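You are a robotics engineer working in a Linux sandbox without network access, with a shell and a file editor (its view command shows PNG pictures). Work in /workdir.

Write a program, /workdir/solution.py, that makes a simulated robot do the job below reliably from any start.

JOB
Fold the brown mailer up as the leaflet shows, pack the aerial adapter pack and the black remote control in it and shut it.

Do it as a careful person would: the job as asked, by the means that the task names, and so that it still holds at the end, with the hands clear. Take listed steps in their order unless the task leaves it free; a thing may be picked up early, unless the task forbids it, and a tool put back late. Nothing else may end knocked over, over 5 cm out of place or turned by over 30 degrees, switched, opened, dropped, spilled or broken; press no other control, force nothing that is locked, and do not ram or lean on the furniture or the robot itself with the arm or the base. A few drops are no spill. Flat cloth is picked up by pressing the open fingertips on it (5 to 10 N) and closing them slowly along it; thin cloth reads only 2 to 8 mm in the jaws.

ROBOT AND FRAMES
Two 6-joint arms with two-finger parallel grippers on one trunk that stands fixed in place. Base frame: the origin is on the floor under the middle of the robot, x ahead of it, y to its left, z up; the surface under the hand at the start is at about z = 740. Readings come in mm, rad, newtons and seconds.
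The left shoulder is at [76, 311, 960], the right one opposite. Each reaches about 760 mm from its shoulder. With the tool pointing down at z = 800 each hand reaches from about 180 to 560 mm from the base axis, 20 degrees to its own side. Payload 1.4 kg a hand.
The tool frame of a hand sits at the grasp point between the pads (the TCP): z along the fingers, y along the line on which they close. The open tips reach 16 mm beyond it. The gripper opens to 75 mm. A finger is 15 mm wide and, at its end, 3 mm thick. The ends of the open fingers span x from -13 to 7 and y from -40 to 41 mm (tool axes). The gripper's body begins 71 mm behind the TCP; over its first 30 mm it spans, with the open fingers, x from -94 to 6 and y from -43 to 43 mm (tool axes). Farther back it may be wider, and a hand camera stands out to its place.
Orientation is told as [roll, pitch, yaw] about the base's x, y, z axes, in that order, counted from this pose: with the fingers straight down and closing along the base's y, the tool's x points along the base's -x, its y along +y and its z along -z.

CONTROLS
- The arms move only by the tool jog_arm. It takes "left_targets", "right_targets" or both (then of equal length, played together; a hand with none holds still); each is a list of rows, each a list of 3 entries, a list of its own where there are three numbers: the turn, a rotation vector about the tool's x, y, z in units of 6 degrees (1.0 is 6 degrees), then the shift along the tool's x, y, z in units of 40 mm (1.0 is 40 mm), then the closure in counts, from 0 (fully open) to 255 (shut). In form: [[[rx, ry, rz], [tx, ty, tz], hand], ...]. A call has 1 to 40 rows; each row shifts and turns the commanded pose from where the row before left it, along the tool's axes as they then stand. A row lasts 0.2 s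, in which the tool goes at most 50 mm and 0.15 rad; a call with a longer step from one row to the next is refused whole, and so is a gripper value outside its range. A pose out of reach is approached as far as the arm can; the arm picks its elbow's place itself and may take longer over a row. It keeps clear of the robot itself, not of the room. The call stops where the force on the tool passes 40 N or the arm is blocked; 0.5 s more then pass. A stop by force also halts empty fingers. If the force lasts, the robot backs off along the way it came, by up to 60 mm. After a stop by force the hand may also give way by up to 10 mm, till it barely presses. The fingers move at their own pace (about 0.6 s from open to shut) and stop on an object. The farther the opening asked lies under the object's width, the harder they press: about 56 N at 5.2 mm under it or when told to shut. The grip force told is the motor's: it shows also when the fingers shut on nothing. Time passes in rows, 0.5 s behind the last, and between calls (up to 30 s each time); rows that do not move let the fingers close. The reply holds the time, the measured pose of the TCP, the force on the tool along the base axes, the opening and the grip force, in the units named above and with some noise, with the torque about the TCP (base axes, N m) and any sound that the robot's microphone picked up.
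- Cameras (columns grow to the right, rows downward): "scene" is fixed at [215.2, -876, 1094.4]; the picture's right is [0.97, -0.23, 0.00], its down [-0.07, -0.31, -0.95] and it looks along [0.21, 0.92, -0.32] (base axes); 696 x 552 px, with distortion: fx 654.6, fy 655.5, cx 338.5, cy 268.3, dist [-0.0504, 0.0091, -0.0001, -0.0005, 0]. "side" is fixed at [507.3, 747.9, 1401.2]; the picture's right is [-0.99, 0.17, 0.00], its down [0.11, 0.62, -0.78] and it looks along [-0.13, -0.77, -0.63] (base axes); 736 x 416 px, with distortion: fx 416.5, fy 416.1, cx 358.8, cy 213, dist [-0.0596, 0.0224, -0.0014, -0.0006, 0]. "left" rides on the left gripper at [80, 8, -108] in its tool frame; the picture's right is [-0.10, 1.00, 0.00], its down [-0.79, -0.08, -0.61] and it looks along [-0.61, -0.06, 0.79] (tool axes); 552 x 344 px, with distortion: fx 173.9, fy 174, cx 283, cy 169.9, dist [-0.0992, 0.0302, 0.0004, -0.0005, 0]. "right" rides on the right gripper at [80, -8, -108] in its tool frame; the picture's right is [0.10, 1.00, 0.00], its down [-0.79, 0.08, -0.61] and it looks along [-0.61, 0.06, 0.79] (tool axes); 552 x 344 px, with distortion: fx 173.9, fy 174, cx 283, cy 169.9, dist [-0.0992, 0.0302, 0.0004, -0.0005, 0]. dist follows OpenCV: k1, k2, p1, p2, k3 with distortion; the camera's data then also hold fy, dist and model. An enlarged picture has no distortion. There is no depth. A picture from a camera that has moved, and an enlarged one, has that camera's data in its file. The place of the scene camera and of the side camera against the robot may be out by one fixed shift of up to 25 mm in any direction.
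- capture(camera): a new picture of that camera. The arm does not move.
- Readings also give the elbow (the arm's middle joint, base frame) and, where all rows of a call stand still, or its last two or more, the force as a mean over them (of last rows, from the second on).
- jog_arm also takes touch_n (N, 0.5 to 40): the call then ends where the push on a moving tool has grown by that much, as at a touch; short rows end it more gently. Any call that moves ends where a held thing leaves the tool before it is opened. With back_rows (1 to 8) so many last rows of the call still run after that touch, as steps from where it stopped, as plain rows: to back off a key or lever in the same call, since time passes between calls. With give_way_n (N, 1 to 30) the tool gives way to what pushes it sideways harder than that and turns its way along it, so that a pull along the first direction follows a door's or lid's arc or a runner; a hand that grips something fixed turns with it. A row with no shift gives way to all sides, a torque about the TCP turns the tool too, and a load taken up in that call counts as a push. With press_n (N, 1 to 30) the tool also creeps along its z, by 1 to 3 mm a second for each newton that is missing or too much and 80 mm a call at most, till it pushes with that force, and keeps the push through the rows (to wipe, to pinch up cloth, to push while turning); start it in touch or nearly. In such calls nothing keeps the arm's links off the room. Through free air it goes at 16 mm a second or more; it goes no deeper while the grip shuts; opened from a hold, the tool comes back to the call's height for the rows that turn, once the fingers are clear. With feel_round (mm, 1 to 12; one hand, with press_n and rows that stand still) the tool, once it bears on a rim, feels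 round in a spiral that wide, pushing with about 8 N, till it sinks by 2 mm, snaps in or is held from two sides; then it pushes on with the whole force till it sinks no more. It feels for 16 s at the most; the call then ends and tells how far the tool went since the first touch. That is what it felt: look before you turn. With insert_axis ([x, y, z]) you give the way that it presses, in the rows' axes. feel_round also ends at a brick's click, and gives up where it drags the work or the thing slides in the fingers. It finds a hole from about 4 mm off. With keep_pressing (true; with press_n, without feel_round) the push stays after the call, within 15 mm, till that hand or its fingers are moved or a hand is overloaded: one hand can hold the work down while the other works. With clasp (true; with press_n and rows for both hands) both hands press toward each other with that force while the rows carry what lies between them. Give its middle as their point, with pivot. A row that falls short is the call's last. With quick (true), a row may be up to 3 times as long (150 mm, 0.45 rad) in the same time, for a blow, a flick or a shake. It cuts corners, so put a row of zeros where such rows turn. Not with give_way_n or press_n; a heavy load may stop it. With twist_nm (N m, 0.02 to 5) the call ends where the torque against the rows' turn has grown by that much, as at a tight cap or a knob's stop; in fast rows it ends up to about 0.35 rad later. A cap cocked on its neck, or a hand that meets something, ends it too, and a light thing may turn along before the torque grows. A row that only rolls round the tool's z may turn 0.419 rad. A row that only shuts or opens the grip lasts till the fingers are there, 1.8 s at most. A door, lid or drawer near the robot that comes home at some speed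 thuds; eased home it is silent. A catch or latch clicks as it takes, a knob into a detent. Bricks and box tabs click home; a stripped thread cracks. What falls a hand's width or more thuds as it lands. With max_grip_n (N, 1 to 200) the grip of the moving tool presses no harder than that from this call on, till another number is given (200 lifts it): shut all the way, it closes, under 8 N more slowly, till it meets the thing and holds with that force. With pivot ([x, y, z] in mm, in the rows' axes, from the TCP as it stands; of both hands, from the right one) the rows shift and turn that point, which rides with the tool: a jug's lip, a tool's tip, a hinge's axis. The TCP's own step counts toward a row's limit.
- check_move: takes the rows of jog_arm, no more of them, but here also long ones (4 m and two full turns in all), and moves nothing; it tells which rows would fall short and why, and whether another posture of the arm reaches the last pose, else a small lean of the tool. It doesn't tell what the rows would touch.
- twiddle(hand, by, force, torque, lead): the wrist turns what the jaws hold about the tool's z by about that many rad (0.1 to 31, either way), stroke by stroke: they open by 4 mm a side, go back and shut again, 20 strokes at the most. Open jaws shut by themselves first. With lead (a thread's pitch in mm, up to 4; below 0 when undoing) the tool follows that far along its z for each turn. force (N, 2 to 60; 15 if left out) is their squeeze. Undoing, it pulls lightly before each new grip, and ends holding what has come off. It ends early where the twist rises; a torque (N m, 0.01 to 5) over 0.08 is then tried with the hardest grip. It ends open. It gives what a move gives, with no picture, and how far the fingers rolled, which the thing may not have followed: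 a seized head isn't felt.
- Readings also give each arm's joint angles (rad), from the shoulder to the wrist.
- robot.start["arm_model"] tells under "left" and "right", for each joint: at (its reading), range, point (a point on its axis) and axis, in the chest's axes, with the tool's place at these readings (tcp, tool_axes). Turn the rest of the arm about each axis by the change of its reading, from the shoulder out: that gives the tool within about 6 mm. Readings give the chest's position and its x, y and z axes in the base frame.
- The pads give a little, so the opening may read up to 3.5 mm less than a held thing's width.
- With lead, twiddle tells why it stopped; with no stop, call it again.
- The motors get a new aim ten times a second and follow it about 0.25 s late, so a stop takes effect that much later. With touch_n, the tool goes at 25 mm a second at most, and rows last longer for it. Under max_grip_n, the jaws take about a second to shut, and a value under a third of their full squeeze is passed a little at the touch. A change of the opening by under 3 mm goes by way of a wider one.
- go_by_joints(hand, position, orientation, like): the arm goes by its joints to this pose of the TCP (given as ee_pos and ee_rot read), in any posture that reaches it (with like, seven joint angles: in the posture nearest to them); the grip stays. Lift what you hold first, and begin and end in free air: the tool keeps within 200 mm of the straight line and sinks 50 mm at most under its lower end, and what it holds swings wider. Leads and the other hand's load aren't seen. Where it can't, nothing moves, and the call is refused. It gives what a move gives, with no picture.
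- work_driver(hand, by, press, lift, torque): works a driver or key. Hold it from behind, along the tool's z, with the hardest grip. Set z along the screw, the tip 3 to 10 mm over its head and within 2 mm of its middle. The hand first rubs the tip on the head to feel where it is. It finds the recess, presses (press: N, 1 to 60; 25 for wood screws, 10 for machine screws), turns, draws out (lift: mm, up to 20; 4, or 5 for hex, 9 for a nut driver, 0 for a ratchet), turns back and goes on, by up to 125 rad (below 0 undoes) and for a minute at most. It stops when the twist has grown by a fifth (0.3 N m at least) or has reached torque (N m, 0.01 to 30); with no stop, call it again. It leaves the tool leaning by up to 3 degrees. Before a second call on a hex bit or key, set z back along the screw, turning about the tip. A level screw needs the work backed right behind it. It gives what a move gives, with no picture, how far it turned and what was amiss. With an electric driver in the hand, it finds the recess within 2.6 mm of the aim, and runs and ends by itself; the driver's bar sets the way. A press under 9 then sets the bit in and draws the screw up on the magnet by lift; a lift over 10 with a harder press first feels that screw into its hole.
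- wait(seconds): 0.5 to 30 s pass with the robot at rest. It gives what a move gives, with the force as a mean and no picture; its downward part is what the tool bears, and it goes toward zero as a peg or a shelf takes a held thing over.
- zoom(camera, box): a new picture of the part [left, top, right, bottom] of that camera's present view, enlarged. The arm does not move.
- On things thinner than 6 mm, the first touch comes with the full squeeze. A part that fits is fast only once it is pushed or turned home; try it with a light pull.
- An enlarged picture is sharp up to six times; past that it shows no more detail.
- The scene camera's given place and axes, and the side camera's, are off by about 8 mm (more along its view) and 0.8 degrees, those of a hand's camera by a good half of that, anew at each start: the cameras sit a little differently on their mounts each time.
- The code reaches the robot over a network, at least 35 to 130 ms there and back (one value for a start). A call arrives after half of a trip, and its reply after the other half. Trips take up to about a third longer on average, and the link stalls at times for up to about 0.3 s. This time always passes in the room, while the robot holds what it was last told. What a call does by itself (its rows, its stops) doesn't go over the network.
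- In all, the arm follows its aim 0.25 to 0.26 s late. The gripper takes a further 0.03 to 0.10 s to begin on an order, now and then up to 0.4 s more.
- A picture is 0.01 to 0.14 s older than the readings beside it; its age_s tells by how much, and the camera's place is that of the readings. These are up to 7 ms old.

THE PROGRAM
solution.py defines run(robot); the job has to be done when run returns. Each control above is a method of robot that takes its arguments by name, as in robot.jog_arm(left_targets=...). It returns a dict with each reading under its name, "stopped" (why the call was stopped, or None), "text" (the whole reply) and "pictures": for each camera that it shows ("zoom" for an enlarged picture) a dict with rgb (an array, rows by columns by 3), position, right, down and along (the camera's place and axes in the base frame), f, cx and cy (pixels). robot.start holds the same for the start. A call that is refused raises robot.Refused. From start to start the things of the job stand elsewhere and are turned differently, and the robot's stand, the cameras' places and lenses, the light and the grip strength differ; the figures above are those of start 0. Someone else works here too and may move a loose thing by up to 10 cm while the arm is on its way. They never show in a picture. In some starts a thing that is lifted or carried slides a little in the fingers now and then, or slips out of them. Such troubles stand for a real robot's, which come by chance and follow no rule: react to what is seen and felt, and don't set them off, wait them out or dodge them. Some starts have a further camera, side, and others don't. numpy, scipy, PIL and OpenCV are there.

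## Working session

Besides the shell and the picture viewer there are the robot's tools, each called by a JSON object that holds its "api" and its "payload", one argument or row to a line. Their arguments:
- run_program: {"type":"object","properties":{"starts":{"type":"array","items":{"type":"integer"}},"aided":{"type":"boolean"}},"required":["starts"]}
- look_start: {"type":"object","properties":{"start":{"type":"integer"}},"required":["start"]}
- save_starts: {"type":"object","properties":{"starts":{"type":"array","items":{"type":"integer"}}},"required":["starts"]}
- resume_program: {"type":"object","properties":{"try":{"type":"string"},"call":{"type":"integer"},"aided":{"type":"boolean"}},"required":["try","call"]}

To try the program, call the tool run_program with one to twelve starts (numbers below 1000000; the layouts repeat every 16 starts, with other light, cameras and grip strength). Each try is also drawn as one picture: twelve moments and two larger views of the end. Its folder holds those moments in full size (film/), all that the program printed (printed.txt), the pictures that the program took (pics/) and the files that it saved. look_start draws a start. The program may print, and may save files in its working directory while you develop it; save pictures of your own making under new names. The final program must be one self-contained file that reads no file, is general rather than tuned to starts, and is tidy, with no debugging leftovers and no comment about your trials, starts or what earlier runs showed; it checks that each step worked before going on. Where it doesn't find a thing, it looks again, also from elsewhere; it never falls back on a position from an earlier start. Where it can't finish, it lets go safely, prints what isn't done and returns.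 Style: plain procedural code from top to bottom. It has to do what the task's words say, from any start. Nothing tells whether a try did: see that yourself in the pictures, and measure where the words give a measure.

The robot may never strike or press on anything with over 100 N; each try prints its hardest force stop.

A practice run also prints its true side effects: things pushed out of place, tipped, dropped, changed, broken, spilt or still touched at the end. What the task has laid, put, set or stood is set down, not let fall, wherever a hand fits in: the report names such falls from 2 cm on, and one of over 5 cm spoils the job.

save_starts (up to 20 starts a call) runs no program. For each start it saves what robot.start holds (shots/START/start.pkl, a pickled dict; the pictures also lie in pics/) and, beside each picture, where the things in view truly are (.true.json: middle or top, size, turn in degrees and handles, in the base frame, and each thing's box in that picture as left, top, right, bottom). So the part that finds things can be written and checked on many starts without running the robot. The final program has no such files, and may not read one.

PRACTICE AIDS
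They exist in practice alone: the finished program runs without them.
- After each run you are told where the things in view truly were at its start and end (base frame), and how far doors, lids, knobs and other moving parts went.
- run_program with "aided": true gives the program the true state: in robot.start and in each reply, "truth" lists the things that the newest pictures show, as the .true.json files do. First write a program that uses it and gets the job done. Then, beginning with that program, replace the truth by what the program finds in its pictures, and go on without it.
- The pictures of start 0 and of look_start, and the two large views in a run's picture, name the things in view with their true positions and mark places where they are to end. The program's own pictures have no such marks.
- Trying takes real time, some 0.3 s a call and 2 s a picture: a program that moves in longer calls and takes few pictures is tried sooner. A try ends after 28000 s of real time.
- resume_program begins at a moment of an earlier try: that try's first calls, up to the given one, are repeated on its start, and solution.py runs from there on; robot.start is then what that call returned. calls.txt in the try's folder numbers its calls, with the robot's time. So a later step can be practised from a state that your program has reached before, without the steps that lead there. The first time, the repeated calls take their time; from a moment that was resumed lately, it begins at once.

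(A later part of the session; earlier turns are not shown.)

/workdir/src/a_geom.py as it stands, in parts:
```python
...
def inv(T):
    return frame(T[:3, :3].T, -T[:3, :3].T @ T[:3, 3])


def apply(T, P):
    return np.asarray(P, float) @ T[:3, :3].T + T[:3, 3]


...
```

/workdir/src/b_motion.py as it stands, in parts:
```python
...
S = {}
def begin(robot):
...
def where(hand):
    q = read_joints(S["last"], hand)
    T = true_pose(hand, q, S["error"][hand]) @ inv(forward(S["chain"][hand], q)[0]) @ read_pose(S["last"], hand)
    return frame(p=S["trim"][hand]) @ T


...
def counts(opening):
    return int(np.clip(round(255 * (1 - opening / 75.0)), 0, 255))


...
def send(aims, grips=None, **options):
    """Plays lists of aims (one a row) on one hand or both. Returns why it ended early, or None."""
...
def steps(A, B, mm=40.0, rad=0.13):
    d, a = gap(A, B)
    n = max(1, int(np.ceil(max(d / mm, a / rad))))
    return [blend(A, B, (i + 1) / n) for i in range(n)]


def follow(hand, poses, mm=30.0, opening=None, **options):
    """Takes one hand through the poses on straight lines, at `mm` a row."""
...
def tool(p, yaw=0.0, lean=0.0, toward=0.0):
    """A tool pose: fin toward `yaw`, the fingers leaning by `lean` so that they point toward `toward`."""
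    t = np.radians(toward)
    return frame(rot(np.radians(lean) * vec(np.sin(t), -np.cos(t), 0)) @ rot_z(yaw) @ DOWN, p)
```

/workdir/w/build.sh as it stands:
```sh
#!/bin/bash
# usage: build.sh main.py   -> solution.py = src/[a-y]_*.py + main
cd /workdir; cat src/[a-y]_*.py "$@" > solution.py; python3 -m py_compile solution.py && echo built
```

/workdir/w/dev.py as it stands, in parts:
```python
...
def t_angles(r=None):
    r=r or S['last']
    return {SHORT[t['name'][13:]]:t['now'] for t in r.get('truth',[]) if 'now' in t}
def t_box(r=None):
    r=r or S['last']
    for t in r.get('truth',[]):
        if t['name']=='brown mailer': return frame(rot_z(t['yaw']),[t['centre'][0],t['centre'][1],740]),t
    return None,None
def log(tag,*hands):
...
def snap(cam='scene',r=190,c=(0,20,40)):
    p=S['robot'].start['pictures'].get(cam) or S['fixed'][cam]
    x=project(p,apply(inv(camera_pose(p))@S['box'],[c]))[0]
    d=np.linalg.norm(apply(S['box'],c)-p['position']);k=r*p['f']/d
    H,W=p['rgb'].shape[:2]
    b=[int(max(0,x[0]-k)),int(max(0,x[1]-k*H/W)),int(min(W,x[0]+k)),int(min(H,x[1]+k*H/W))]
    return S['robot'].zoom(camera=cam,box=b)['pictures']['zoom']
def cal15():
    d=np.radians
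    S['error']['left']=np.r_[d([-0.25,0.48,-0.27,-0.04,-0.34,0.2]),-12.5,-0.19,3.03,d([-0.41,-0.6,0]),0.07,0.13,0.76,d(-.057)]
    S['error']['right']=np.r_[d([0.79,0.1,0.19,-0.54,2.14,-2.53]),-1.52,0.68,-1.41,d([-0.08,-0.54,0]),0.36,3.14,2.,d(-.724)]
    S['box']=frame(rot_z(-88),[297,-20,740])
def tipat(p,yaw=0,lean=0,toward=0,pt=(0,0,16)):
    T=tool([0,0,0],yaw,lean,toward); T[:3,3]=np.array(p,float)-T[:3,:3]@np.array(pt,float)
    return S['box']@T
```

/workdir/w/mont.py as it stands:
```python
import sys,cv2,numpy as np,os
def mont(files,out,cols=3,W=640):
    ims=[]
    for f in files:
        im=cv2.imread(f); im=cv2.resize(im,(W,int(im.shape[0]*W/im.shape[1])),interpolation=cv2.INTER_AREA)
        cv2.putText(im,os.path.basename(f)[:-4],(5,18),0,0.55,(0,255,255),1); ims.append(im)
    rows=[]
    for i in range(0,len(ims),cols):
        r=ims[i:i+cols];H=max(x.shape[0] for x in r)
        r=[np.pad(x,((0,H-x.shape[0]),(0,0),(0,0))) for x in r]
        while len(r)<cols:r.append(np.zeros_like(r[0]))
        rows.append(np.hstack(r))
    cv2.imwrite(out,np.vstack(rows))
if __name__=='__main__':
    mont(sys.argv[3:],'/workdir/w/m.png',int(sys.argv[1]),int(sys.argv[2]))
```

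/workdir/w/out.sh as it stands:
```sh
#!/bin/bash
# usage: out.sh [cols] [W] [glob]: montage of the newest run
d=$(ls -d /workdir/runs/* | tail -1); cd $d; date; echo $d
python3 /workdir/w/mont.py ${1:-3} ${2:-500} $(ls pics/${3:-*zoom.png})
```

{"api": "run_program", "payload": {
  "starts": [15],
  "aided": true
}}

```text
start 15: the program ran to its end; ended at 27 s after 22 calls; force stops 0; side effects: none; picture: runs/009_start15/film.png
truly, at the start (base frame, mm): brown mailer middle [297.0, -20.0, 741.0], turned -88.0 degrees; aerial adapter pack middle [283.0, -416.0, 750.0], turned 65.0 degrees; brown mailer inside top [301.0, -20.0, 743.0], turned -88.0 degrees; black remote control middle [354.0, 287.0, 749.0], turned -84.0 degrees; brown mailer right inner wall middle [306.0, -214.0, 741.0], turned to 0.0 degrees (shut 90.0, open 0.0); brown mailer right wall top middle [304.0, -179.0, 741.0], turned to 0.0 degrees (shut 90.0, open 0.0); brown mailer right outer wall middle [303.0, -145.0, 741.0], turned to -0.0 degrees (shut 90.0, open 0.0); brown mailer left outer wall middle [292.0, 105.0, 741.0], turned to -0.0 degrees (shut 90.0, open 0.0); brown mailer left wall top middle [290.0, 140.0, 741.0], turned to 0.0 degrees (shut 90.0, open 0.0); brown mailer right back ear middle [389.0, -131.0, 741.0], turned to 0.0 degrees (shut 90.0, open 0.0); brown mailer left back ear middle [379.0, 99.0, 741.0], turned to 0.0 degrees (shut 90.0, open 0.0); brown mailer left inner wall middle [289.0, 174.0, 741.0], turned to 0.0 degrees (shut 90.0, open 0.0); brown mailer right front ear middle [216.0, -138.0, 741.0], turned to -0.0 degrees (shut 90.0, open 0.0); brown mailer left front ear middle [206.0, 91.0, 741.0], turned to -0.0 degrees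 (shut 90.0, open 0.0); brown mailer back wall middle [385.0, -16.0, 741.0], turned to -0.0 degrees (shut 90.0, open 0.0); brown mailer left lid wing middle [467.0, 93.0, 741.0], turned to 0.0 degrees (shut 90.0, open 0.0)
truly, at the end (base frame, mm): brown mailer middle [297.0, -20.0, 742.0], turned -88.0 degrees; aerial adapter pack middle [283.0, -416.0, 750.0], turned 65.0 degrees; brown mailer inside top [301.0, -19.0, 743.0], turned -88.0 degrees; black remote control middle [354.0, 287.0, 749.0], turned -84.0 degrees; brown mailer left back ear middle [379.0, 99.0, 742.0], turned to 0.1 degrees (shut 90.0, open 0.0); brown mailer right back ear middle [389.0, -131.0, 742.0], turned to 0.0 degrees (shut 90.0, open 0.0); brown mailer back wall middle [385.0, -16.0, 741.0], turned to 0.0 degrees (shut 90.0, open 0.0); brown mailer right wall top middle [304.0, -179.0, 742.0], turned to -0.0 degrees (shut 90.0, open 0.0); brown mailer right outer wall middle [303.0, -145.0, 742.0], turned to -0.0 degrees (shut 90.0, open 0.0); brown mailer right inner wall middle [306.0, -214.0, 742.0], turned to -0.0 degrees (shut 90.0, open 0.0); brown mailer left outer wall middle [292.0, 105.0, 742.0], turned to 0.0 degrees (shut 90.0, open 0.0); brown mailer left lid wing middle [467.0, 93.0, 742.0], turned to 0.0 degrees (shut 90.0, open 0.0); brown mailer right lid wing middle [476.0, -117.0, 742.0], turned to 0.0 degrees (shut 90.0, open 0.0); brown mailer lid middle [471.0, -12.0, 742.0], turned to 0.0 degrees (shut 90.0, open 0.0); brown mailer left wall top middle [290.0, 140.0, 742.0], turned to -0.0 degrees (shut 90.0, open 0.0); brown mailer left inner wall middle [289.0, 174.0, 742.0], turned to -0.0 degrees (shut 90.0, open 0.0)
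truly, parts that move: brown mailer right inner wall turns from 90 (shut) to 0 (open) degrees: 0 at the start, 0 to 0 on the way, -0 at the end; brown mailer right wall top turns from 90 (shut) to 0 (open) degrees: 0 at the start, 0 to 0 on the way, -0 at the end; brown mailer right outer wall turns from 90 (shut) to 0 (open) degrees: -0 at the start, -0 to -0 on the way, -0 at the end; brown mailer left outer wall turns from 90 (shut) to 0 (open) degrees: -0 at the start, -0 to -0 on the way, 0 at the end; brown mailer left wall top turns from 90 (shut) to 0 (open) degrees: 0 at the start, 0 to 0 on the way, -0 at the end; brown mailer right back ear turns from 90 (shut) to 0 (open) degrees: 0 at the start, 0 to 0 on the way, 0 at the end; brown mailer left back ear turns from 90 (shut) to 0 (open) degrees: 0 at the start, 0 to 0.1 on the way, 0.1 at the end; brown mailer left inner wall turns from 90 (shut) to 0 (open) degrees: 0 at the start, 0 to 0 on the way, -0 at the end
L t=6.1 L tip[-60.8  81.3   1.9] lag[-0.8  1.2 21.9] F[-1.6 -2.8  9.7] w0.1 box[297.0, -20.0, 742.0],-88.0,0 {}
dn t=9.3 R tip[151.3  82.9   0.3] lag[-0.7  0.9  2.3] F[ 0.9 -0.1  3.7] w0.0 box[297.0, -20.0, 742.0],-88.0,0 {}
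u140 t=10.1 R tip[141.9  83.2   0.4] lag[1.8 1.1 1.5] F[ 2.3 -2.2  2.6] w0.0 L tip[-61.   81.5   2. ] lag[-1.   1.5 22. ] F[-0.8 -1.1  9.3] w0.1 box[297.0, -20.0, 742.0],-88.0,0 {}
u136 t=10.9 R tip[141.4  83.1   0.5] lag[5.3 1.  1.6] F[ 2.5 -0.6  2.8] w0.0 L tip[-60.9  81.5   2. ] lag[-0.9  1.4 22. ] F[-1.7 -2.3  9.9] w0.1 box[297.0, -20.0, 742.0],-88.0,0 {}
u132 t=11.7 R tip[141.4  83.4   0.5] lag[9.2 1.2 1.6] F[4.8 0.8 3.4] w0.0 L tip[-60.9  81.5   2. ] lag[-0.9  1.4 22. ] F[-1.3 -2.6  8.4] w0.1 box[297.0, -20.0, 742.0],-88.0,0 {}
a5 t=12.7 R tip[141.5  83.4   0.8] lag[ 9.3  1.3 -3.4] F[3.3 0.8 0.3] w0.0 box[297.0, -20.0, 742.0],-88.0,0 {}
a10 t=13.6 R tip[139.   82.3   3.6] lag[ 7.   0.3 -4.7] F[ 1.  -0.2 -0.8] w0.0 box[297.0, -20.0, 742.0],-88.0,0 {}
a15 t=14.6 R tip[135.   82.7   7.5] lag[ 3.7  0.6 -4.8] F[-0.3  0.4  0.2] w0.0 box[297.0, -20.0, 742.0],-88.0,0 {}
a20 t=15.4 R tip[133.4  81.9  12.1] lag[ 3.  -0.2 -4. ] F[ 0.6  0.1 -1.3] w0.0 box[297.0, -20.0, 742.0],-88.0,0 {}
a30 t=16.4 R tip[130.7  80.8  18.4] lag[ 3.1 -1.2 -4.6] F[0.8 0.5 0. ] w0.0 box[297.0, -20.0, 742.0],-88.0,0 {}
a45 t=17.6 R tip[123.5  80.5  26.5] lag[ 2.2 -1.6 -4.8] F[ 0.   0.6 -0.4] w0.0 box[297.0, -20.0, 742.0],-88.0,0 {}
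a60 t=18.8 R tip[116.7  81.2  32.2] lag[ 3.8 -0.9 -4.5] F[ 0.3 -0.4 -0.5] w0.0 box[297.0, -20.0, 742.0],-88.0,0 {}
a75 t=20.0 R tip[105.3  81.8  37.6] lag[ 2.4 -0.2 -1.5] F[ 0.2 -1.1 -0.2] w0.0 box[297.0, -20.0, 742.0],-88.0,0 {}
a90 t=21.2 R tip[93.4 83.  38.3] lag[ 1.3  0.9 -0.4] F[0.3 0.5 0.8] w0.0 box[297.0, -20.0, 742.0],-88.0,0 {}
rel t=23.1 R tip[151.1  81.6  38.1] lag[ 0.9 -0.4 -1.9] F[-0.4 -0.1  0.2] w0.0 box[297.0, -20.0, 742.0],-88.0,0 {}
wait t=25.6 box[297.0, -20.0, 742.0],-88.0,0 {}
Lup t=26.7 L tip[-65.   78.3  20.3] lag[-4.8 -1.6 -4.7] F[ 1.1  0.3 -1. ] w0.1 box[297.0, -20.0, 742.0],-88.0,0 {}
```

```bash
cd /workdir; w/out.sh; head -8 runs/009*/printed.txt
```

```text
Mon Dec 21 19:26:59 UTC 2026
/workdir/runs/009_start15
L t=6.1 L tip[-60.8  81.3   1.9] lag[-0.8  1.2 21.9] F[-1.6 -2.8  9.7] w0.1 box[297.0, -20.0, 742.0],-88.0,0 {}
dn t=9.3 R tip[151.3  82.9   0.3] lag[-0.7  0.9  2.3] F[ 0.9 -0.1  3.7] w0.0 box[297.0, -20.0, 742.0],-88.0,0 {}
u140 t=10.1 R tip[141.9  83.2   0.4] lag[1.8 1.1 1.5] F[ 2.3 -2.2  2.6] w0.0 L tip[-61.   81.5   2. ] lag[-1.   1.5 22. ] F[-0.8 -1.1  9.3] w0.1 box[297.0, -20.0, 742.0],-88.0,0 {}
u136 t=10.9 R tip[141.4  83.1   0.5] lag[5.3 1.  1.6] F[ 2.5 -0.6  2.8] w0.0 L tip[-60.9  81.5   2. ] lag[-0.9  1.4 22. ] F[-1.7 -2.3  9.9] w0.1 box[297.0, -20.0, 742.0],-88.0,0 {}
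u132 t=11.7 R tip[141.4  83.4   0.5] lag[9.2 1.2 1.6] F[4.8 0.8 3.4] w0.0 L tip[-60.9  81.5   2. ] lag[-0.9  1.4 22. ] F[-1.3 -2.6  8.4] w0.1 box[297.0, -20.0, 742.0],-88.0,0 {}
a5 t=12.7 R tip[141.5  83.4   0.8] lag[ 9.3  1.3 -3.4] F[3.3 0.8 0.3] w0.0 box[297.0, -20.0, 742.0],-88.0,0 {}
a10 t=13.6 R tip[139.   82.3   3.6] lag[ 7.   0.3 -4.7] F[ 1.  -0.2 -0.8] w0.0 box[297.0, -20.0, 742.0],-88.0,0 {}
a15 t=14.6 R tip[135.   82.7   7.5] lag[ 3.7  0.6 -4.8] F[-0.3  0.4  0.2] w0.0 box[297.0, -20.0, 742.0],-88.0,0 {}
```

View /workdir/w/m.png

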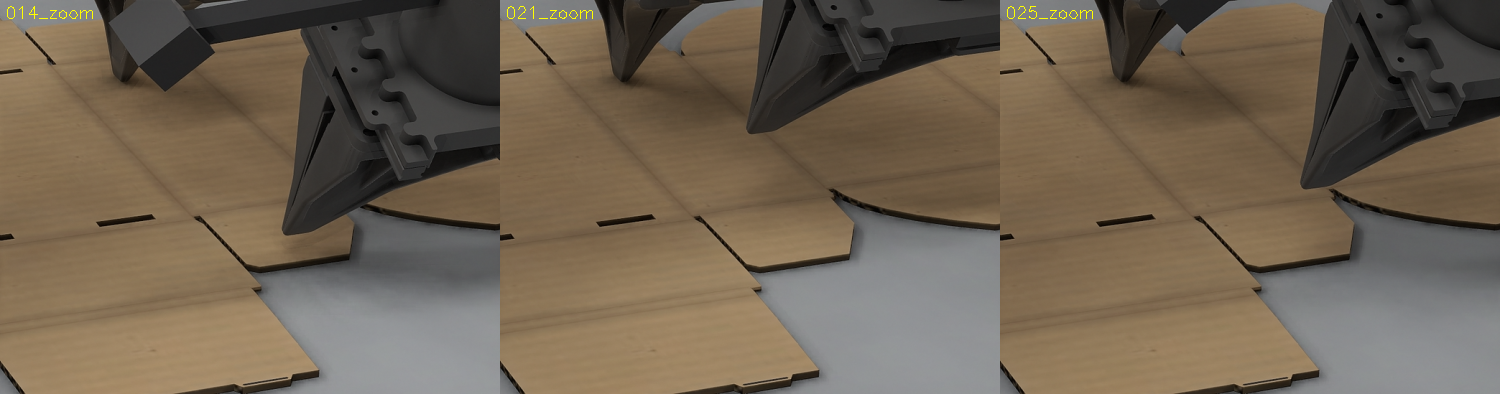

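```bash
cd /workdir; cat > w/e2.py <<'E'
def run(robot):
    begin(robot);cal15()
    send({'left':steps(S['aim']['left'],tool([300,150,900],-60)),'right':steps(S['aim']['right'],tool([300,-220,900],45))},{'left':[255],'right':[counts(30)]})
    robot.capture(camera='right')
    follow('left',[tipat((-60,80,25),0),tipat((-60,80,-25),0)],mm=15);log(f'L','left')
    for lean in (0,25,50):
        o=(90,lean,180,(0,-15,16))
        def lg(t):
            w=inv(S['box'])@where('right');print(t,apply(w,o[3]),S['last']['right_wrist_force'],S['last']['stopped'],t_box()[1]['centre'],{k:round(v,1) for k,v in t_angles().items() if abs(v)>.2})
        follow('right',[tipat((152,82,25),*o),tipat((150,82,-3),*o)],mm=15);lg(f'dn{lean}')
        for u in (138,130):
            follow('right',[tipat((u,82,-3),*o)],mm=4);lg(f'u{u}')
        snap(r=40,c=(140,80,15))
        for z in (4,8,12,18):
            follow('right',[tipat((130,82,z),*o)],mm=3);lg(f'z{z}')
        snap(r=40,c=(140,80,15))
        follow('right',[tipat((160,82,25),*o)],mm=10);lg('rel')
        if t_angles().get('back ear+',0)>3:break
E
w/build.sh w/dev.py w/e2.py
```

```text
built
```

{"api": "run_program", "payload": {
  "starts": [15],
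  "aided": true
}}

```text
start 15: the program ran to its end; ended at 38 s after 33 calls; force stops 0; side effects: kit box back is still touched; picture: runs/010_start15/film.png
truly, at the start (base frame, mm): brown mailer middle [297.0, -20.0, 741.0], turned -88.0 degrees; aerial adapter pack middle [283.0, -416.0, 750.0], turned 65.0 degrees; brown mailer inside top [301.0, -20.0, 743.0], turned -88.0 degrees; black remote control middle [354.0, 287.0, 749.0], turned -84.0 degrees; brown mailer right inner wall middle [306.0, -214.0, 741.0], turned to 0.0 degrees (shut 90.0, open 0.0); brown mailer right wall top middle [304.0, -179.0, 741.0], turned to 0.0 degrees (shut 90.0, open 0.0); brown mailer right outer wall middle [303.0, -145.0, 741.0], turned to -0.0 degrees (shut 90.0, open 0.0); brown mailer left outer wall middle [292.0, 105.0, 741.0], turned to -0.0 degrees (shut 90.0, open 0.0); brown mailer left wall top middle [290.0, 140.0, 741.0], turned to 0.0 degrees (shut 90.0, open 0.0); brown mailer right back ear middle [389.0, -131.0, 741.0], turned to 0.0 degrees (shut 90.0, open 0.0); brown mailer left back ear middle [379.0, 99.0, 741.0], turned to 0.0 degrees (shut 90.0, open 0.0); brown mailer left inner wall middle [289.0, 174.0, 741.0], turned to 0.0 degrees (shut 90.0, open 0.0); brown mailer right front ear middle [216.0, -138.0, 741.0], turned to -0.0 degrees (shut 90.0, open 0.0); brown mailer left front ear middle [206.0, 91.0, 741.0], turned to -0.0 degrees (shut 90.0, open 0.0); brown mailer back wall middle [385.0, -16.0, 741.0], turned to -0.0 degrees (shut 90.0, open 0.0); brown mailer left lid wing middle [467.0, 93.0, 741.0], turned to 0.0 degrees (shut 90.0, open 0.0)
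truly, at the end (base frame, mm): brown mailer middle [297.0, -19.0, 742.0], turned -88.0 degrees; aerial adapter pack middle [283.0, -416.0, 750.0], turned 65.0 degrees; brown mailer inside top [301.0, -19.0, 743.0], turned -88.0 degrees; black remote control middle [354.0, 287.0, 749.0], turned -84.0 degrees; brown mailer left back ear middle [379.0, 99.0, 742.0], turned to 0.1 degrees (shut 90.0, open 0.0); brown mailer right back ear middle [389.0, -131.0, 741.0], turned to 0.0 degrees (shut 90.0, open 0.0); brown mailer back wall middle [385.0, -16.0, 741.0], turned to 0.0 degrees (shut 90.0, open 0.0); brown mailer right wall top middle [304.0, -179.0, 742.0], turned to -0.0 degrees (shut 90.0, open 0.0); brown mailer right inner wall middle [306.0, -213.0, 742.0], turned to -0.0 degrees (shut 90.0, open 0.0); brown mailer right outer wall middle [303.0, -144.0, 742.0], turned to -0.0 degrees (shut 90.0, open 0.0); brown mailer left lid wing middle [467.0, 93.0, 742.0], turned to 0.1 degrees (shut 90.0, open 0.0); brown mailer left outer wall middle [292.0, 105.0, 742.0], turned to 0.0 degrees (shut 90.0, open 0.0); brown mailer lid middle [472.0, -12.0, 741.0], turned to 0.0 degrees (shut 90.0, open 0.0); brown mailer right lid wing middle [476.0, -117.0, 742.0], turned to 0.0 degrees (shut 90.0, open 0.0); brown mailer left wall top middle [290.0, 140.0, 742.0], turned to -0.0 degrees (shut 90.0, open 0.0); brown mailer left inner wall middle [289.0, 175.0, 742.0], turned to -0.0 degrees (shut 90.0, open 0.0)
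truly, parts that move: brown mailer right inner wall turns from 90 (shut) to 0 (open) degrees: 0 at the start, 0 to 0 on the way, -0 at the end; brown mailer right wall top turns from 90 (shut) to 0 (open) degrees: 0 at the start, 0 to 0 on the way, -0 at the end; brown mailer right outer wall turns from 90 (shut) to 0 (open) degrees: -0 at the start, -0 to -0 on the way, -0 at the end; brown mailer left outer wall turns from 90 (shut) to 0 (open) degrees: -0 at the start, -0 to -0 on the way, 0 at the end; brown mailer left wall top turns from 90 (shut) to 0 (open) degrees: 0 at the start, 0 to 0 on the way, -0 at the end; brown mailer right back ear turns from 90 (shut) to 0 (open) degrees: 0 at the start, -0.1 to 10.1 on the way, 0 at the end; brown mailer left back ear turns from 90 (shut) to 0 (open) degrees: 0 at the start, 0 to 0.1 on the way, 0.1 at the end; brown mailer left inner wall turns from 90 (shut) to 0 (open) degrees: 0 at the start, 0 to 0 on the way, -0 at the end
L t=6.3 L tip[-60.8  81.5   1.8] lag[-0.8  1.4 26.8] F[-1.1 -2.8 11.2] w0.1 box[297.0, -20.0, 742.0],-88.0,0 {}
dn0 [148.8  84.1   2.3] [0.1, -1.1, 5.8] None [297.0, -20.0, 742.0] {}
u138 [147.4  83.1   3.2] [-1.1, -4.2, 3.9] None [297.0, -20.0, 742.0] {}
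u130 [138.3  83.    3.4] [-2.8, -2.6, 2.9] None [297.0, -20.0, 742.0] {}
z4 [133.3  82.7   3.6] [0.8, -0.1, 0.3] None [297.0, -20.0, 742.0] {}
z8 [133.2  82.    4.3] [0.5, -0.7, -0.1] None [297.0, -20.0, 742.0] {}
z12 [133.9  82.    8.3] [-0.2, 0.5, -0.6] None [297.0, -20.0, 742.0] {}
z18 [132.6  82.3  15. ] [0.3, 0.4, -0.8] None [297.0, -20.0, 742.0] {}
rel [162.8  82.   23.1] [0.1, 0.6, -0.2] None [297.0, -20.0, 742.0] {}
dn25 [148.5  82.7   0.4] [-2.4, -2.6, 4.6] None [297.0, -20.0, 742.0] {}
u138 [147.1  82.6   0.8] [0.5, -3.8, 3.0] None [297.0, -20.0, 742.0] {}
u130 [139.4  83.2   1. ] [1.0, -2.3, 4.0] None [297.0, -20.0, 742.0] {}
z4 [139.1  83.1   1.4] [-0.4, -2.4, -0.6] None [297.0, -20.0, 742.0] {}
z8 [139.4  81.8   2.1] [-0.2, -0.7, -0.3] None [297.0, -20.0, 742.0] {'back ear+': 0.3}
z12 [135.7  81.6   7.8] [-1.0, 0.1, -0.3] None [297.0, -20.0, 742.0] {'back ear+': 0.3}
z18 [133.   81.8  14.3] [0.1, -0.5, -0.1] None [297.0, -20.0, 742.0] {'back ear+': 0.3}
rel [159.7  80.4  21.9] [-1.3, 0.0, -1.0] None [297.0, -20.0, 742.0] {'back ear+': 0.3}
dn50 [148.6  81.7   1.3] [-2.9, -0.3, 3.4] None [297.0, -20.0, 742.0] {'back ear+': 0.3}
u138 [143.5  83.9   1.7] [0.5, -4.2, 3.1] None [297.0, -20.0, 742.0] {'back ear+': 0.3}
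u130 [139.3  84.9   1.9] [0.6, -5.9, 2.8] None [297.0, -19.0, 742.0] {'back ear+': 0.3}
z4 [139.3  84.8   2.2] [0.7, -4.7, 1.4] None [297.0, -19.0, 742.0] {}
z8 [139.3  84.7   4. ] [1.7, -3.8, -0.2] None [297.0, -19.0, 742.0] {'back ear+': 2.0}
z12 [139.1  84.6   7. ] [1.4, -3.9, -0.7] None [297.0, -19.0, 742.0] {'back ear+': 5.0}
z18 [138.6  84.6  11.8] [1.4, -2.3, -1.8] None [297.0, -19.0, 742.0] {'back ear+': 10.1}
rel [160.7  79.2  20.3] [-0.4, -0.6, -1.1] None [297.0, -19.0, 742.0] {}
```

```bash
cd /workdir; w/out.sh 2 600
```

```text
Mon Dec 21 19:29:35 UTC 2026
/workdir/runs/010_start15
```

View /workdir/w/m.png

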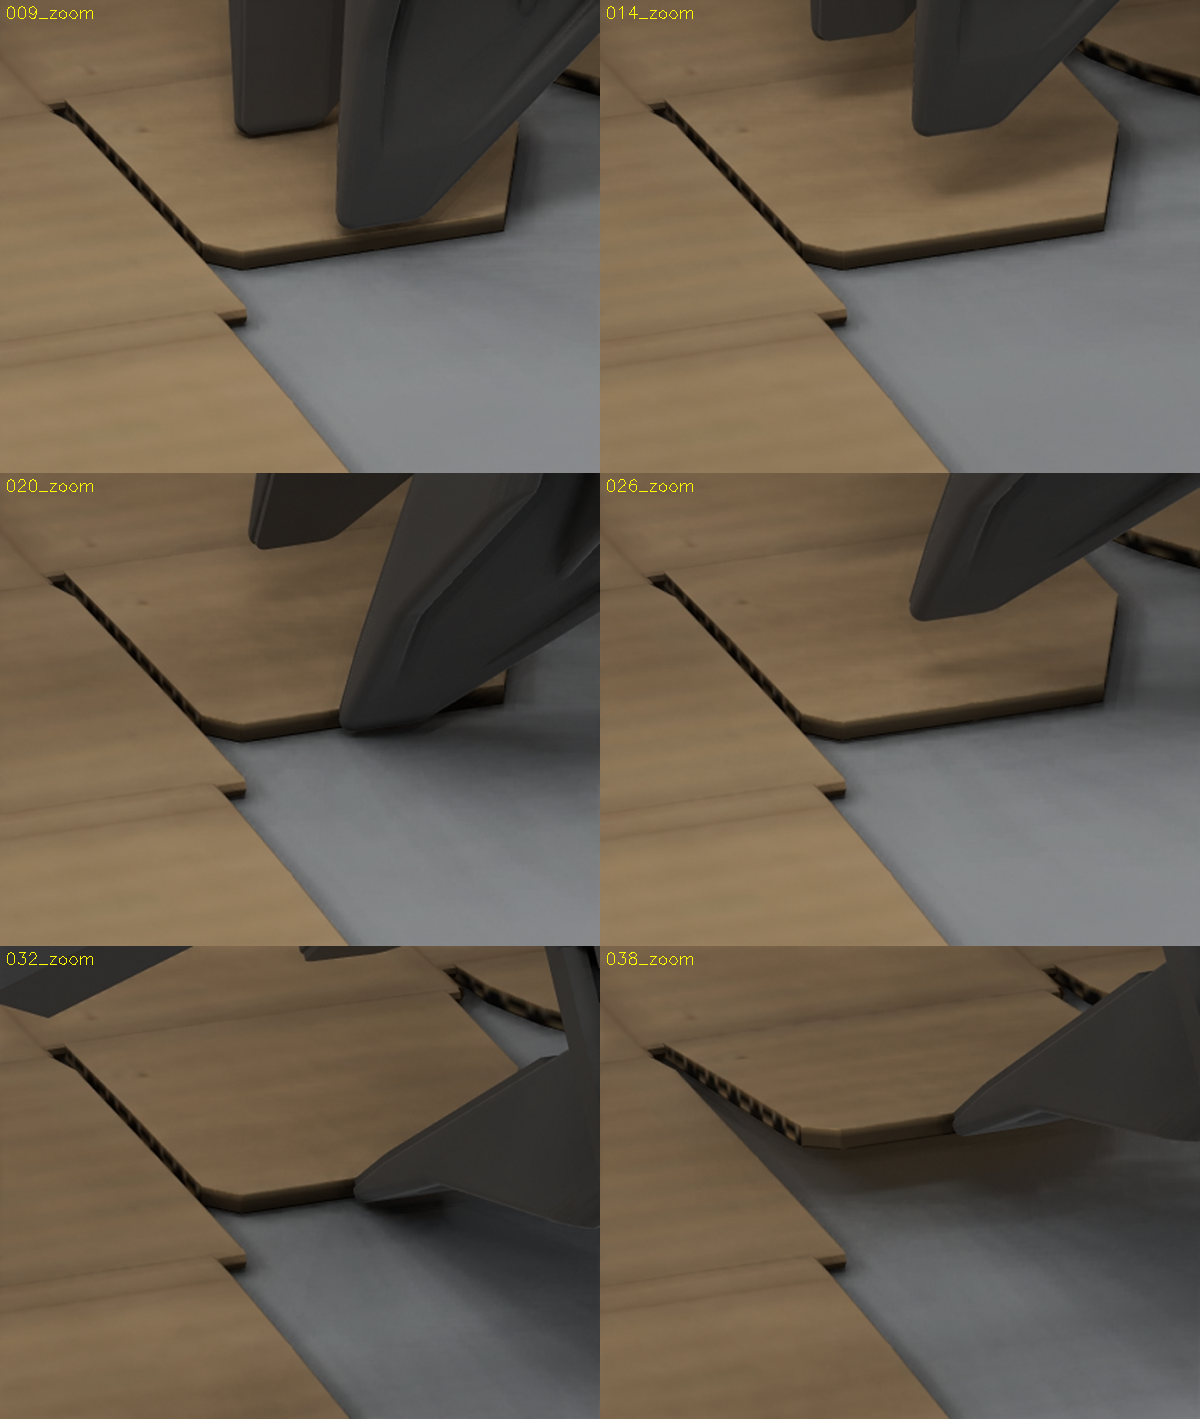

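```bash
cd /workdir; cat > w/e2.py <<'E'
def run(robot):
    begin(robot);cal15()
    send({'left':steps(S['aim']['left'],tool([300,150,900],-60)),'right':steps(S['aim']['right'],tool([300,-220,900],45))},{'left':[255],'right':[counts(40)]})
    robot.capture(camera='right')
    follow('left',[tipat((-70,80,25),0),tipat((-70,80,-25),0)],mm=15);log(f'L','left')
    pt=(0,-20,16)
    o=(90,50,180,pt)
    def lg(t):
        w=inv(S['box'])@where('right');print(t,apply(w,pt),S['last']['right_wrist_force'],S['last']['stopped'],t_box()[1]['centre'],{k:round(v,1) for k,v in t_angles().items() if abs(v)>.5})
    def pol(r,a): return (90+r*np.cos(np.radians(a)),82,1.5+r*np.sin(np.radians(a)))
    follow('right',[tipat((152,82,25),*o),tipat((150,82,-3),*o),tipat((128,82,-3),*o)],mm=10);lg('in')
    for a in (15,30,45):
        follow('right',[tipat(pol(38,a+5),*o)],mm=3);lg(f'a{a}')
    follow('right',[tipat(pol(70,45),*o)],mm=10);lg('rel')
    S['last']=robot.wait(seconds=2);lg('wait')
    snap(r=70,c=(120,80,25))
    a0=t_angles()['back ear+']
    if a0<8:
        follow('right',[tipat((155,82,25),*o),tipat((150,82,-3),*o),tipat((128,82,-3),*o)],mm=10);lg('in')
        follow('right',[tipat(pol(38,a),*o) for a in range(10,91,10)],mm=3);lg('a90')
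    else:
        follow('right',[tipat((155,82,25),*o),tipat((150,82,2),*o),tipat((130,82,2),*o)],mm=10);lg('in')
        follow('right',[tipat(pol(40,a),*o) for a in range(10,91,10)],mm=5);lg('a90')
    snap(r=70,c=(120,80,25))
    follow('right',[tipat(pol(65,80),*o),tipat(pol(70,45),*o)],mm=10);lg('rel')
    S['last']=robot.wait(seconds=2);lg('wait')
    snap(r=70,c=(120,80,25))
    o=(90,30,180,pt)
    follow('right',[tipat((155,82,25),*o),tipat((150,82,4),*o),tipat((130,82,5),*o)],mm=10,opening=40);lg('in')
    pt=(0,0,16);o=(90,30,180,pt)
    follow('right',[tipat(pol(30,40),*o)],mm=5,opening=0);lg('cl')
    for a in (90,120,140,160):
        follow('right',[tipat(pol(25,a),*o)],mm=5);lg(f'a{a}')
    snap(r=70,c=(120,80,25))
    follow('right',[tipat(pol(70,100),*o),tipat(pol(80,45),*o)],mm=10);lg('rel')
    S['last']=robot.wait(seconds=2);lg('wait')
    S['last']=robot.wait(seconds=10);lg('wait')
    snap(r=70,c=(120,80,25))
E
w/build.sh w/dev.py w/e2.py
```

```text
built
```

{"api": "run_program", "payload": {
  "starts": [15],
  "aided": true
}}

```text
start 15: the program ran to its end; ended at 58 s after 27 calls; force stops 0; side effects: kit box back is still touched; kit box right back ear is still touched; picture: runs/011_start15/film.png
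truly, at the start (base frame, mm): brown mailer middle [297.0, -20.0, 741.0], turned -88.0 degrees; aerial adapter pack middle [283.0, -416.0, 750.0], turned 65.0 degrees; brown mailer inside top [301.0, -20.0, 743.0], turned -88.0 degrees; black remote control middle [354.0, 287.0, 749.0], turned -84.0 degrees; brown mailer right inner wall middle [306.0, -214.0, 741.0], turned to 0.0 degrees (shut 90.0, open 0.0); brown mailer right wall top middle [304.0, -179.0, 741.0], turned to 0.0 degrees (shut 90.0, open 0.0); brown mailer right outer wall middle [303.0, -145.0, 741.0], turned to -0.0 degrees (shut 90.0, open 0.0); brown mailer left outer wall middle [292.0, 105.0, 741.0], turned to -0.0 degrees (shut 90.0, open 0.0); brown mailer left wall top middle [290.0, 140.0, 741.0], turned to 0.0 degrees (shut 90.0, open 0.0); brown mailer right back ear middle [389.0, -131.0, 741.0], turned to 0.0 degrees (shut 90.0, open 0.0); brown mailer left back ear middle [379.0, 99.0, 741.0], turned to 0.0 degrees (shut 90.0, open 0.0); brown mailer left inner wall middle [289.0, 174.0, 741.0], turned to 0.0 degrees (shut 90.0, open 0.0); brown mailer right front ear middle [216.0, -138.0, 741.0], turned to -0.0 degrees (shut 90.0, open 0.0); brown mailer left front ear middle [206.0, 91.0, 741.0], turned to -0.0 degrees (shut 90.0, open 0.0); brown mailer back wall middle [385.0, -16.0, 741.0], turned to -0.0 degrees (shut 90.0, open 0.0); brown mailer left lid wing middle [467.0, 93.0, 741.0], turned to 0.0 degrees (shut 90.0, open 0.0)
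truly, at the end (base frame, mm): brown mailer middle [307.0, -40.0, 758.0], turned -89.0 degrees; aerial adapter pack middle [283.0, -416.0, 750.0], turned 65.0 degrees; brown mailer inside top [311.0, -40.0, 760.0], turned -89.0 degrees; black remote control middle [354.0, 287.0, 749.0], turned -84.0 degrees; brown mailer right back ear middle [395.0, -141.0, 794.0], turned to 47.3 degrees (shut 90.0, open 0.0); brown mailer left back ear middle [391.0, 75.0, 742.0], turned to 9.2 degrees (shut 90.0, open 0.0); brown mailer back wall middle [395.0, -39.0, 758.0], turned to 1.2 degrees (shut 90.0, open 0.0); brown mailer right outer wall middle [309.0, -163.0, 780.0], turned to 0.0 degrees (shut 90.0, open 0.0); brown mailer right wall top middle [310.0, -198.0, 786.0], turned to -0.0 degrees (shut 90.0, open 0.0); brown mailer left outer wall middle [304.0, 83.0, 742.0], turned to 9.9 degrees (shut 90.0, open 0.0); brown mailer right lid wing middle [483.0, -140.0, 777.0], turned to 0.2 degrees (shut 90.0, open 0.0); brown mailer left lid wing middle [479.0, 67.0, 744.0], turned to 6.2 degrees (shut 90.0, open 0.0); brown mailer right inner wall middle [310.0, -232.0, 792.0], turned to -0.0 degrees (shut 90.0, open 0.0); brown mailer lid middle [481.0, -37.0, 759.0], turned to 1.3 degrees (shut 90.0, open 0.0); brown mailer left wall top middle [303.0, 118.0, 742.0], turned to -0.0 degrees (shut 90.0, open 0.0); brown mailer left inner wall middle [303.0, 152.0, 742.0], turned to -0.0 degrees (shut 90.0, open 0.0)
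truly, parts that move: brown mailer right inner wall turns from 90 (shut) to 0 (open) degrees: 0 at the start, 0 to 0 on the way, -0 at the end; brown mailer right wall top turns from 90 (shut) to 0 (open) degrees: 0 at the start, 0 to 0 on the way, -0 at the end; brown mailer right outer wall turns from 90 (shut) to 0 (open) degrees: -0 at the start, -0 to -0 on the way, 0 at the end; brown mailer left outer wall turns from 90 (shut) to 0 (open) degrees: -0 at the start, -0 to 9.9 on the way, 9.9 at the end; brown mailer left wall top turns from 90 (shut) to 0 (open) degrees: 0 at the start, 0 to 0 on the way, -0 at the end; brown mailer right back ear turns from 90 (shut) to 0 (open) degrees: 0 at the start, 0 to 75.4 on the way, 47.3 at the end; brown mailer left back ear turns from 90 (shut) to 0 (open) degrees: 0 at the start, 0 to 9.3 on the way, 9.2 at the end; brown mailer left inner wall turns from 90 (shut) to 0 (open) degrees: 0 at the start, 0 to 0 on the way, -0 at the end
L t=6.3 L tip[-70.1  82.4   1.6] lag[-0.1  2.3 26.6] F[-1.8 -3.8 12.1] w0.1 box[297.0, -20.0, 742.0],-88.0,0 {}
in [139.5  86.8   1.8] [0.9, -5.2, 4.2] None [297.0, -20.0, 742.0] {}
a15 [138.7  86.8   6.6] [1.1, -4.1, 0.4] None [297.0, -19.0, 742.0] {'back ear+': 4.5}
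a30 [135.9  86.6  14.5] [-0.8, -3.6, -0.5] None [298.0, -18.0, 742.0] {'back ear+': 13.4}
a45 [131.1  87.4  21.8] [2.4, -6.2, -1.3] None [298.0, -16.0, 741.0] {'back ear+': 21.3}
rel [140.3  79.8  45.4] [1.4, -0.1, -0.7] None [298.0, -16.0, 742.0] {'back ear+': 4.5}
wait [140.2  79.7  45.2] [0.3, 0.6, -0.8] None [298.0, -16.0, 742.0] {'back ear+': 4.5}
in [139.   88.6   2. ] [0.4, -3.1, 3.1] None [298.0, -16.0, 742.0] {'back ear+': 4.5}
a90 [94.4 82.5 36.3] [-2.8, -2.0, 0.7] None [298.0, -16.0, 742.0] {'back ear+': 75.4}
rel [140.3  82.6  50.7] [-1.6, -0.1, 0.0] None [298.0, -16.0, 742.0] {'back ear+': 36.4}
wait [140.2  82.7  50.7] [-0.6, 0.5, 1.0] None [298.0, -16.0, 742.0] {'back ear+': 36.4}
in [127.9  81.6   5.3] [-0.2, 0.7, 0.4] None [298.0, -16.0, 742.0] {'back ear+': 36.4}
cl [103.5  83.8  25.9] [0.8, 1.1, 1.5] None [299.0, -16.0, 742.0] {'back ear+': 57.1}
a90 [98.6 81.8 27.3] [-1.2, -4.6, 2.3] None [298.0, -16.0, 742.0] {'back ear+': 60.7}
a120 [96.7 81.5 27.7] [-1.0, -9.8, 10.0] None [298.0, -16.0, 742.0] {'back ear+': 62.2}
a140 [94.  82.3 27.5] [0.3, -10.5, 11.9] None [299.0, -13.0, 742.0] {'back ear+': 63.0}
a160 [91.9 82.6 27.3] [-2.3, -10.8, 13.0] None [300.0, -11.0, 742.0] {'back ear+': 63.1}
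rel [129.2  87.   57.8] [-0.8, 5.9, -3.6] None [306.0, -40.0, 758.0] {'back ear+': 47.4, 'back ear-': 9.3, 'back': 1.1, 'outer-': 9.9, 'wing-': 6.3, 'lid': 1.3}
wait [129.2  87.   57.8] [0.5, 6.8, -4.1] None [306.0, -40.0, 758.0] {'back ear+': 47.3, 'back ear-': 9.3, 'back': 1.2, 'outer-': 9.9, 'wing-': 6.3, 'lid': 1.3}
wait [129.6  87.2  57.8] [0.3, 5.0, -4.0] None [307.0, -40.0, 758.0] {'back ear+': 47.3, 'back ear-': 9.2, 'back': 1.2, 'outer-': 9.9, 'wing-': 6.2, 'lid': 1.3}
```

```bash
cd /workdir; w/out.sh 3 500
```

```text
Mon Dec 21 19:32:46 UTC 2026
/workdir/runs/011_start15
```

View /workdir/w/m.png

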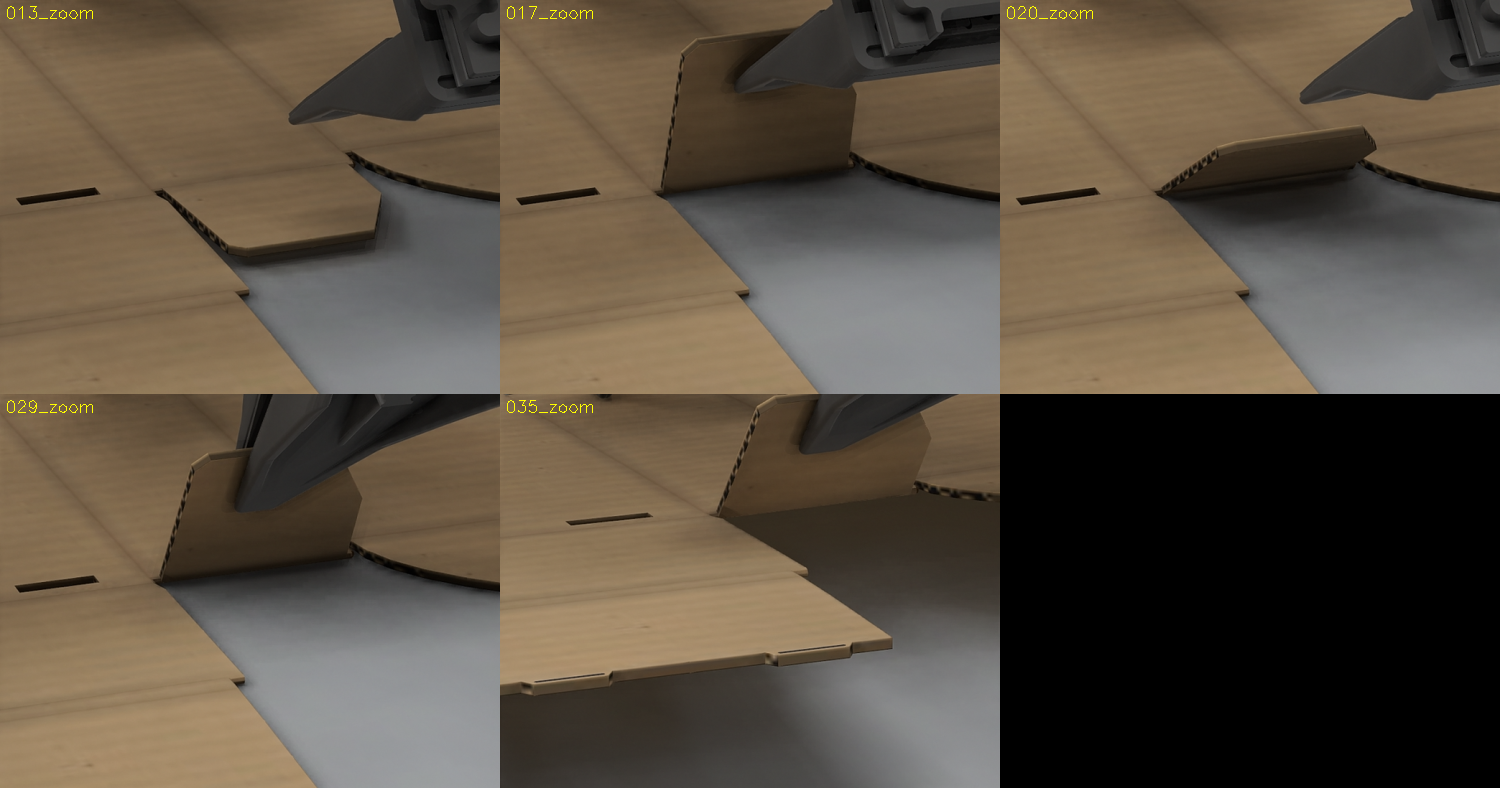

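```bash
cd /workdir; cat >> w/dev.py <<'E'
class Counted:
    def __init__(s,robot,n=0): s.r=robot;s.n=n;s.start=robot.start;s.Refused=robot.Refused
    def __getattr__(s,k):
        def f(**a):
            s.n+=1
            return getattr(s.r,k)(**a)
        return f
def mark(name):
    pickle.dump(({k:v for k,v in S.items() if k!='robot'},S['robot'].n,S['robot'].start),open(f'mark_{name}.pkl','wb'))
    print(f'MARK {name} call {S["robot"].n}',flush=True)
def restore(robot,run,name):
    import glob
    d,n,start=pickle.load(open(glob.glob(f'/workdir/runs/{run}*/mark_{name}.pkl')[0],'rb'))
    S.clear();S.update(d);S['robot']=Counted(robot,n);S['robot'].start=start
    return S['robot']
E
cat > w/e2.py <<'E'
def run(robot):
    robot=Counted(robot);begin(robot);cal15()
    send({'left':steps(S['aim']['left'],tool([300,150,900],-60)),'right':steps(S['aim']['right'],tool([300,-220,900],45))},{'left':[255],'right':[counts(40)]})
    robot.capture(camera='right')
    follow('left',[tipat((-80,80,25),0),tipat((-80,80,-30),0)],mm=15);log(f'L','left')
    pt=(0,-20,16)
    o=(90,50,180,pt)
    def lg(t):
        w=inv(S['box'])@where('right');print(t,apply(w,pt),S['last']['right_wrist_force'],S['last']['stopped'],t_box()[1]['centre'],{k:round(v,1) for k,v in t_angles().items() if abs(v)>.5})
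    def pol(r,a): return (90+r*np.cos(np.radians(a)),82,1.5+r*np.sin(np.radians(a)))
    follow('right',[tipat((152,82,25),*o),tipat((150,82,-3),*o),tipat((128,82,-3),*o)],mm=10);lg('in')
    follow('right',[tipat(pol(38,a),*o) for a in range(10,61,10)],mm=4);lg('a60')
    follow('right',[tipat(pol(70,50),*o)],mm=10);lg('rel')
    pt=(0,0,16);o=(90,30,180,pt)
    follow('right',[tipat((160,82,40),*o)],mm=10,opening=0)
    follow('right',[tipat((155,82,4),*o),tipat((135,82,6),*o)],mm=10);lg('in')
    mark('a')
    for A in (90,115,135,155,175):
        follow('right',[tipat(pol(40,a),*o) for a in list(range(30,A,15))+[A]],mm=12);lg(f'a{A}')
        follow('right',[tipat(pol(40,a),*o) for a in range(A,20,-15)],mm=12);lg(f'   rel')
    snap(r=70,c=(100,80,25))
    o=(90,0,180,pt)
    follow('right',[tipat(pol(40,a),*o) for a in list(range(30,200,15))],mm=12);lg(f'a195')
    S['last']=robot.wait(seconds=5);lg('wait')
    snap(r=70,c=(100,80,25))
    follow('right',[tipat(pol(40,a),*o) for a in range(180,20,-15)],mm=12);lg(f'   rel')
    S['last']=robot.wait(seconds=15);lg('wait')
    snap(r=70,c=(100,80,25))
E
w/build.sh w/dev.py w/e2.py
```

```text
built
```

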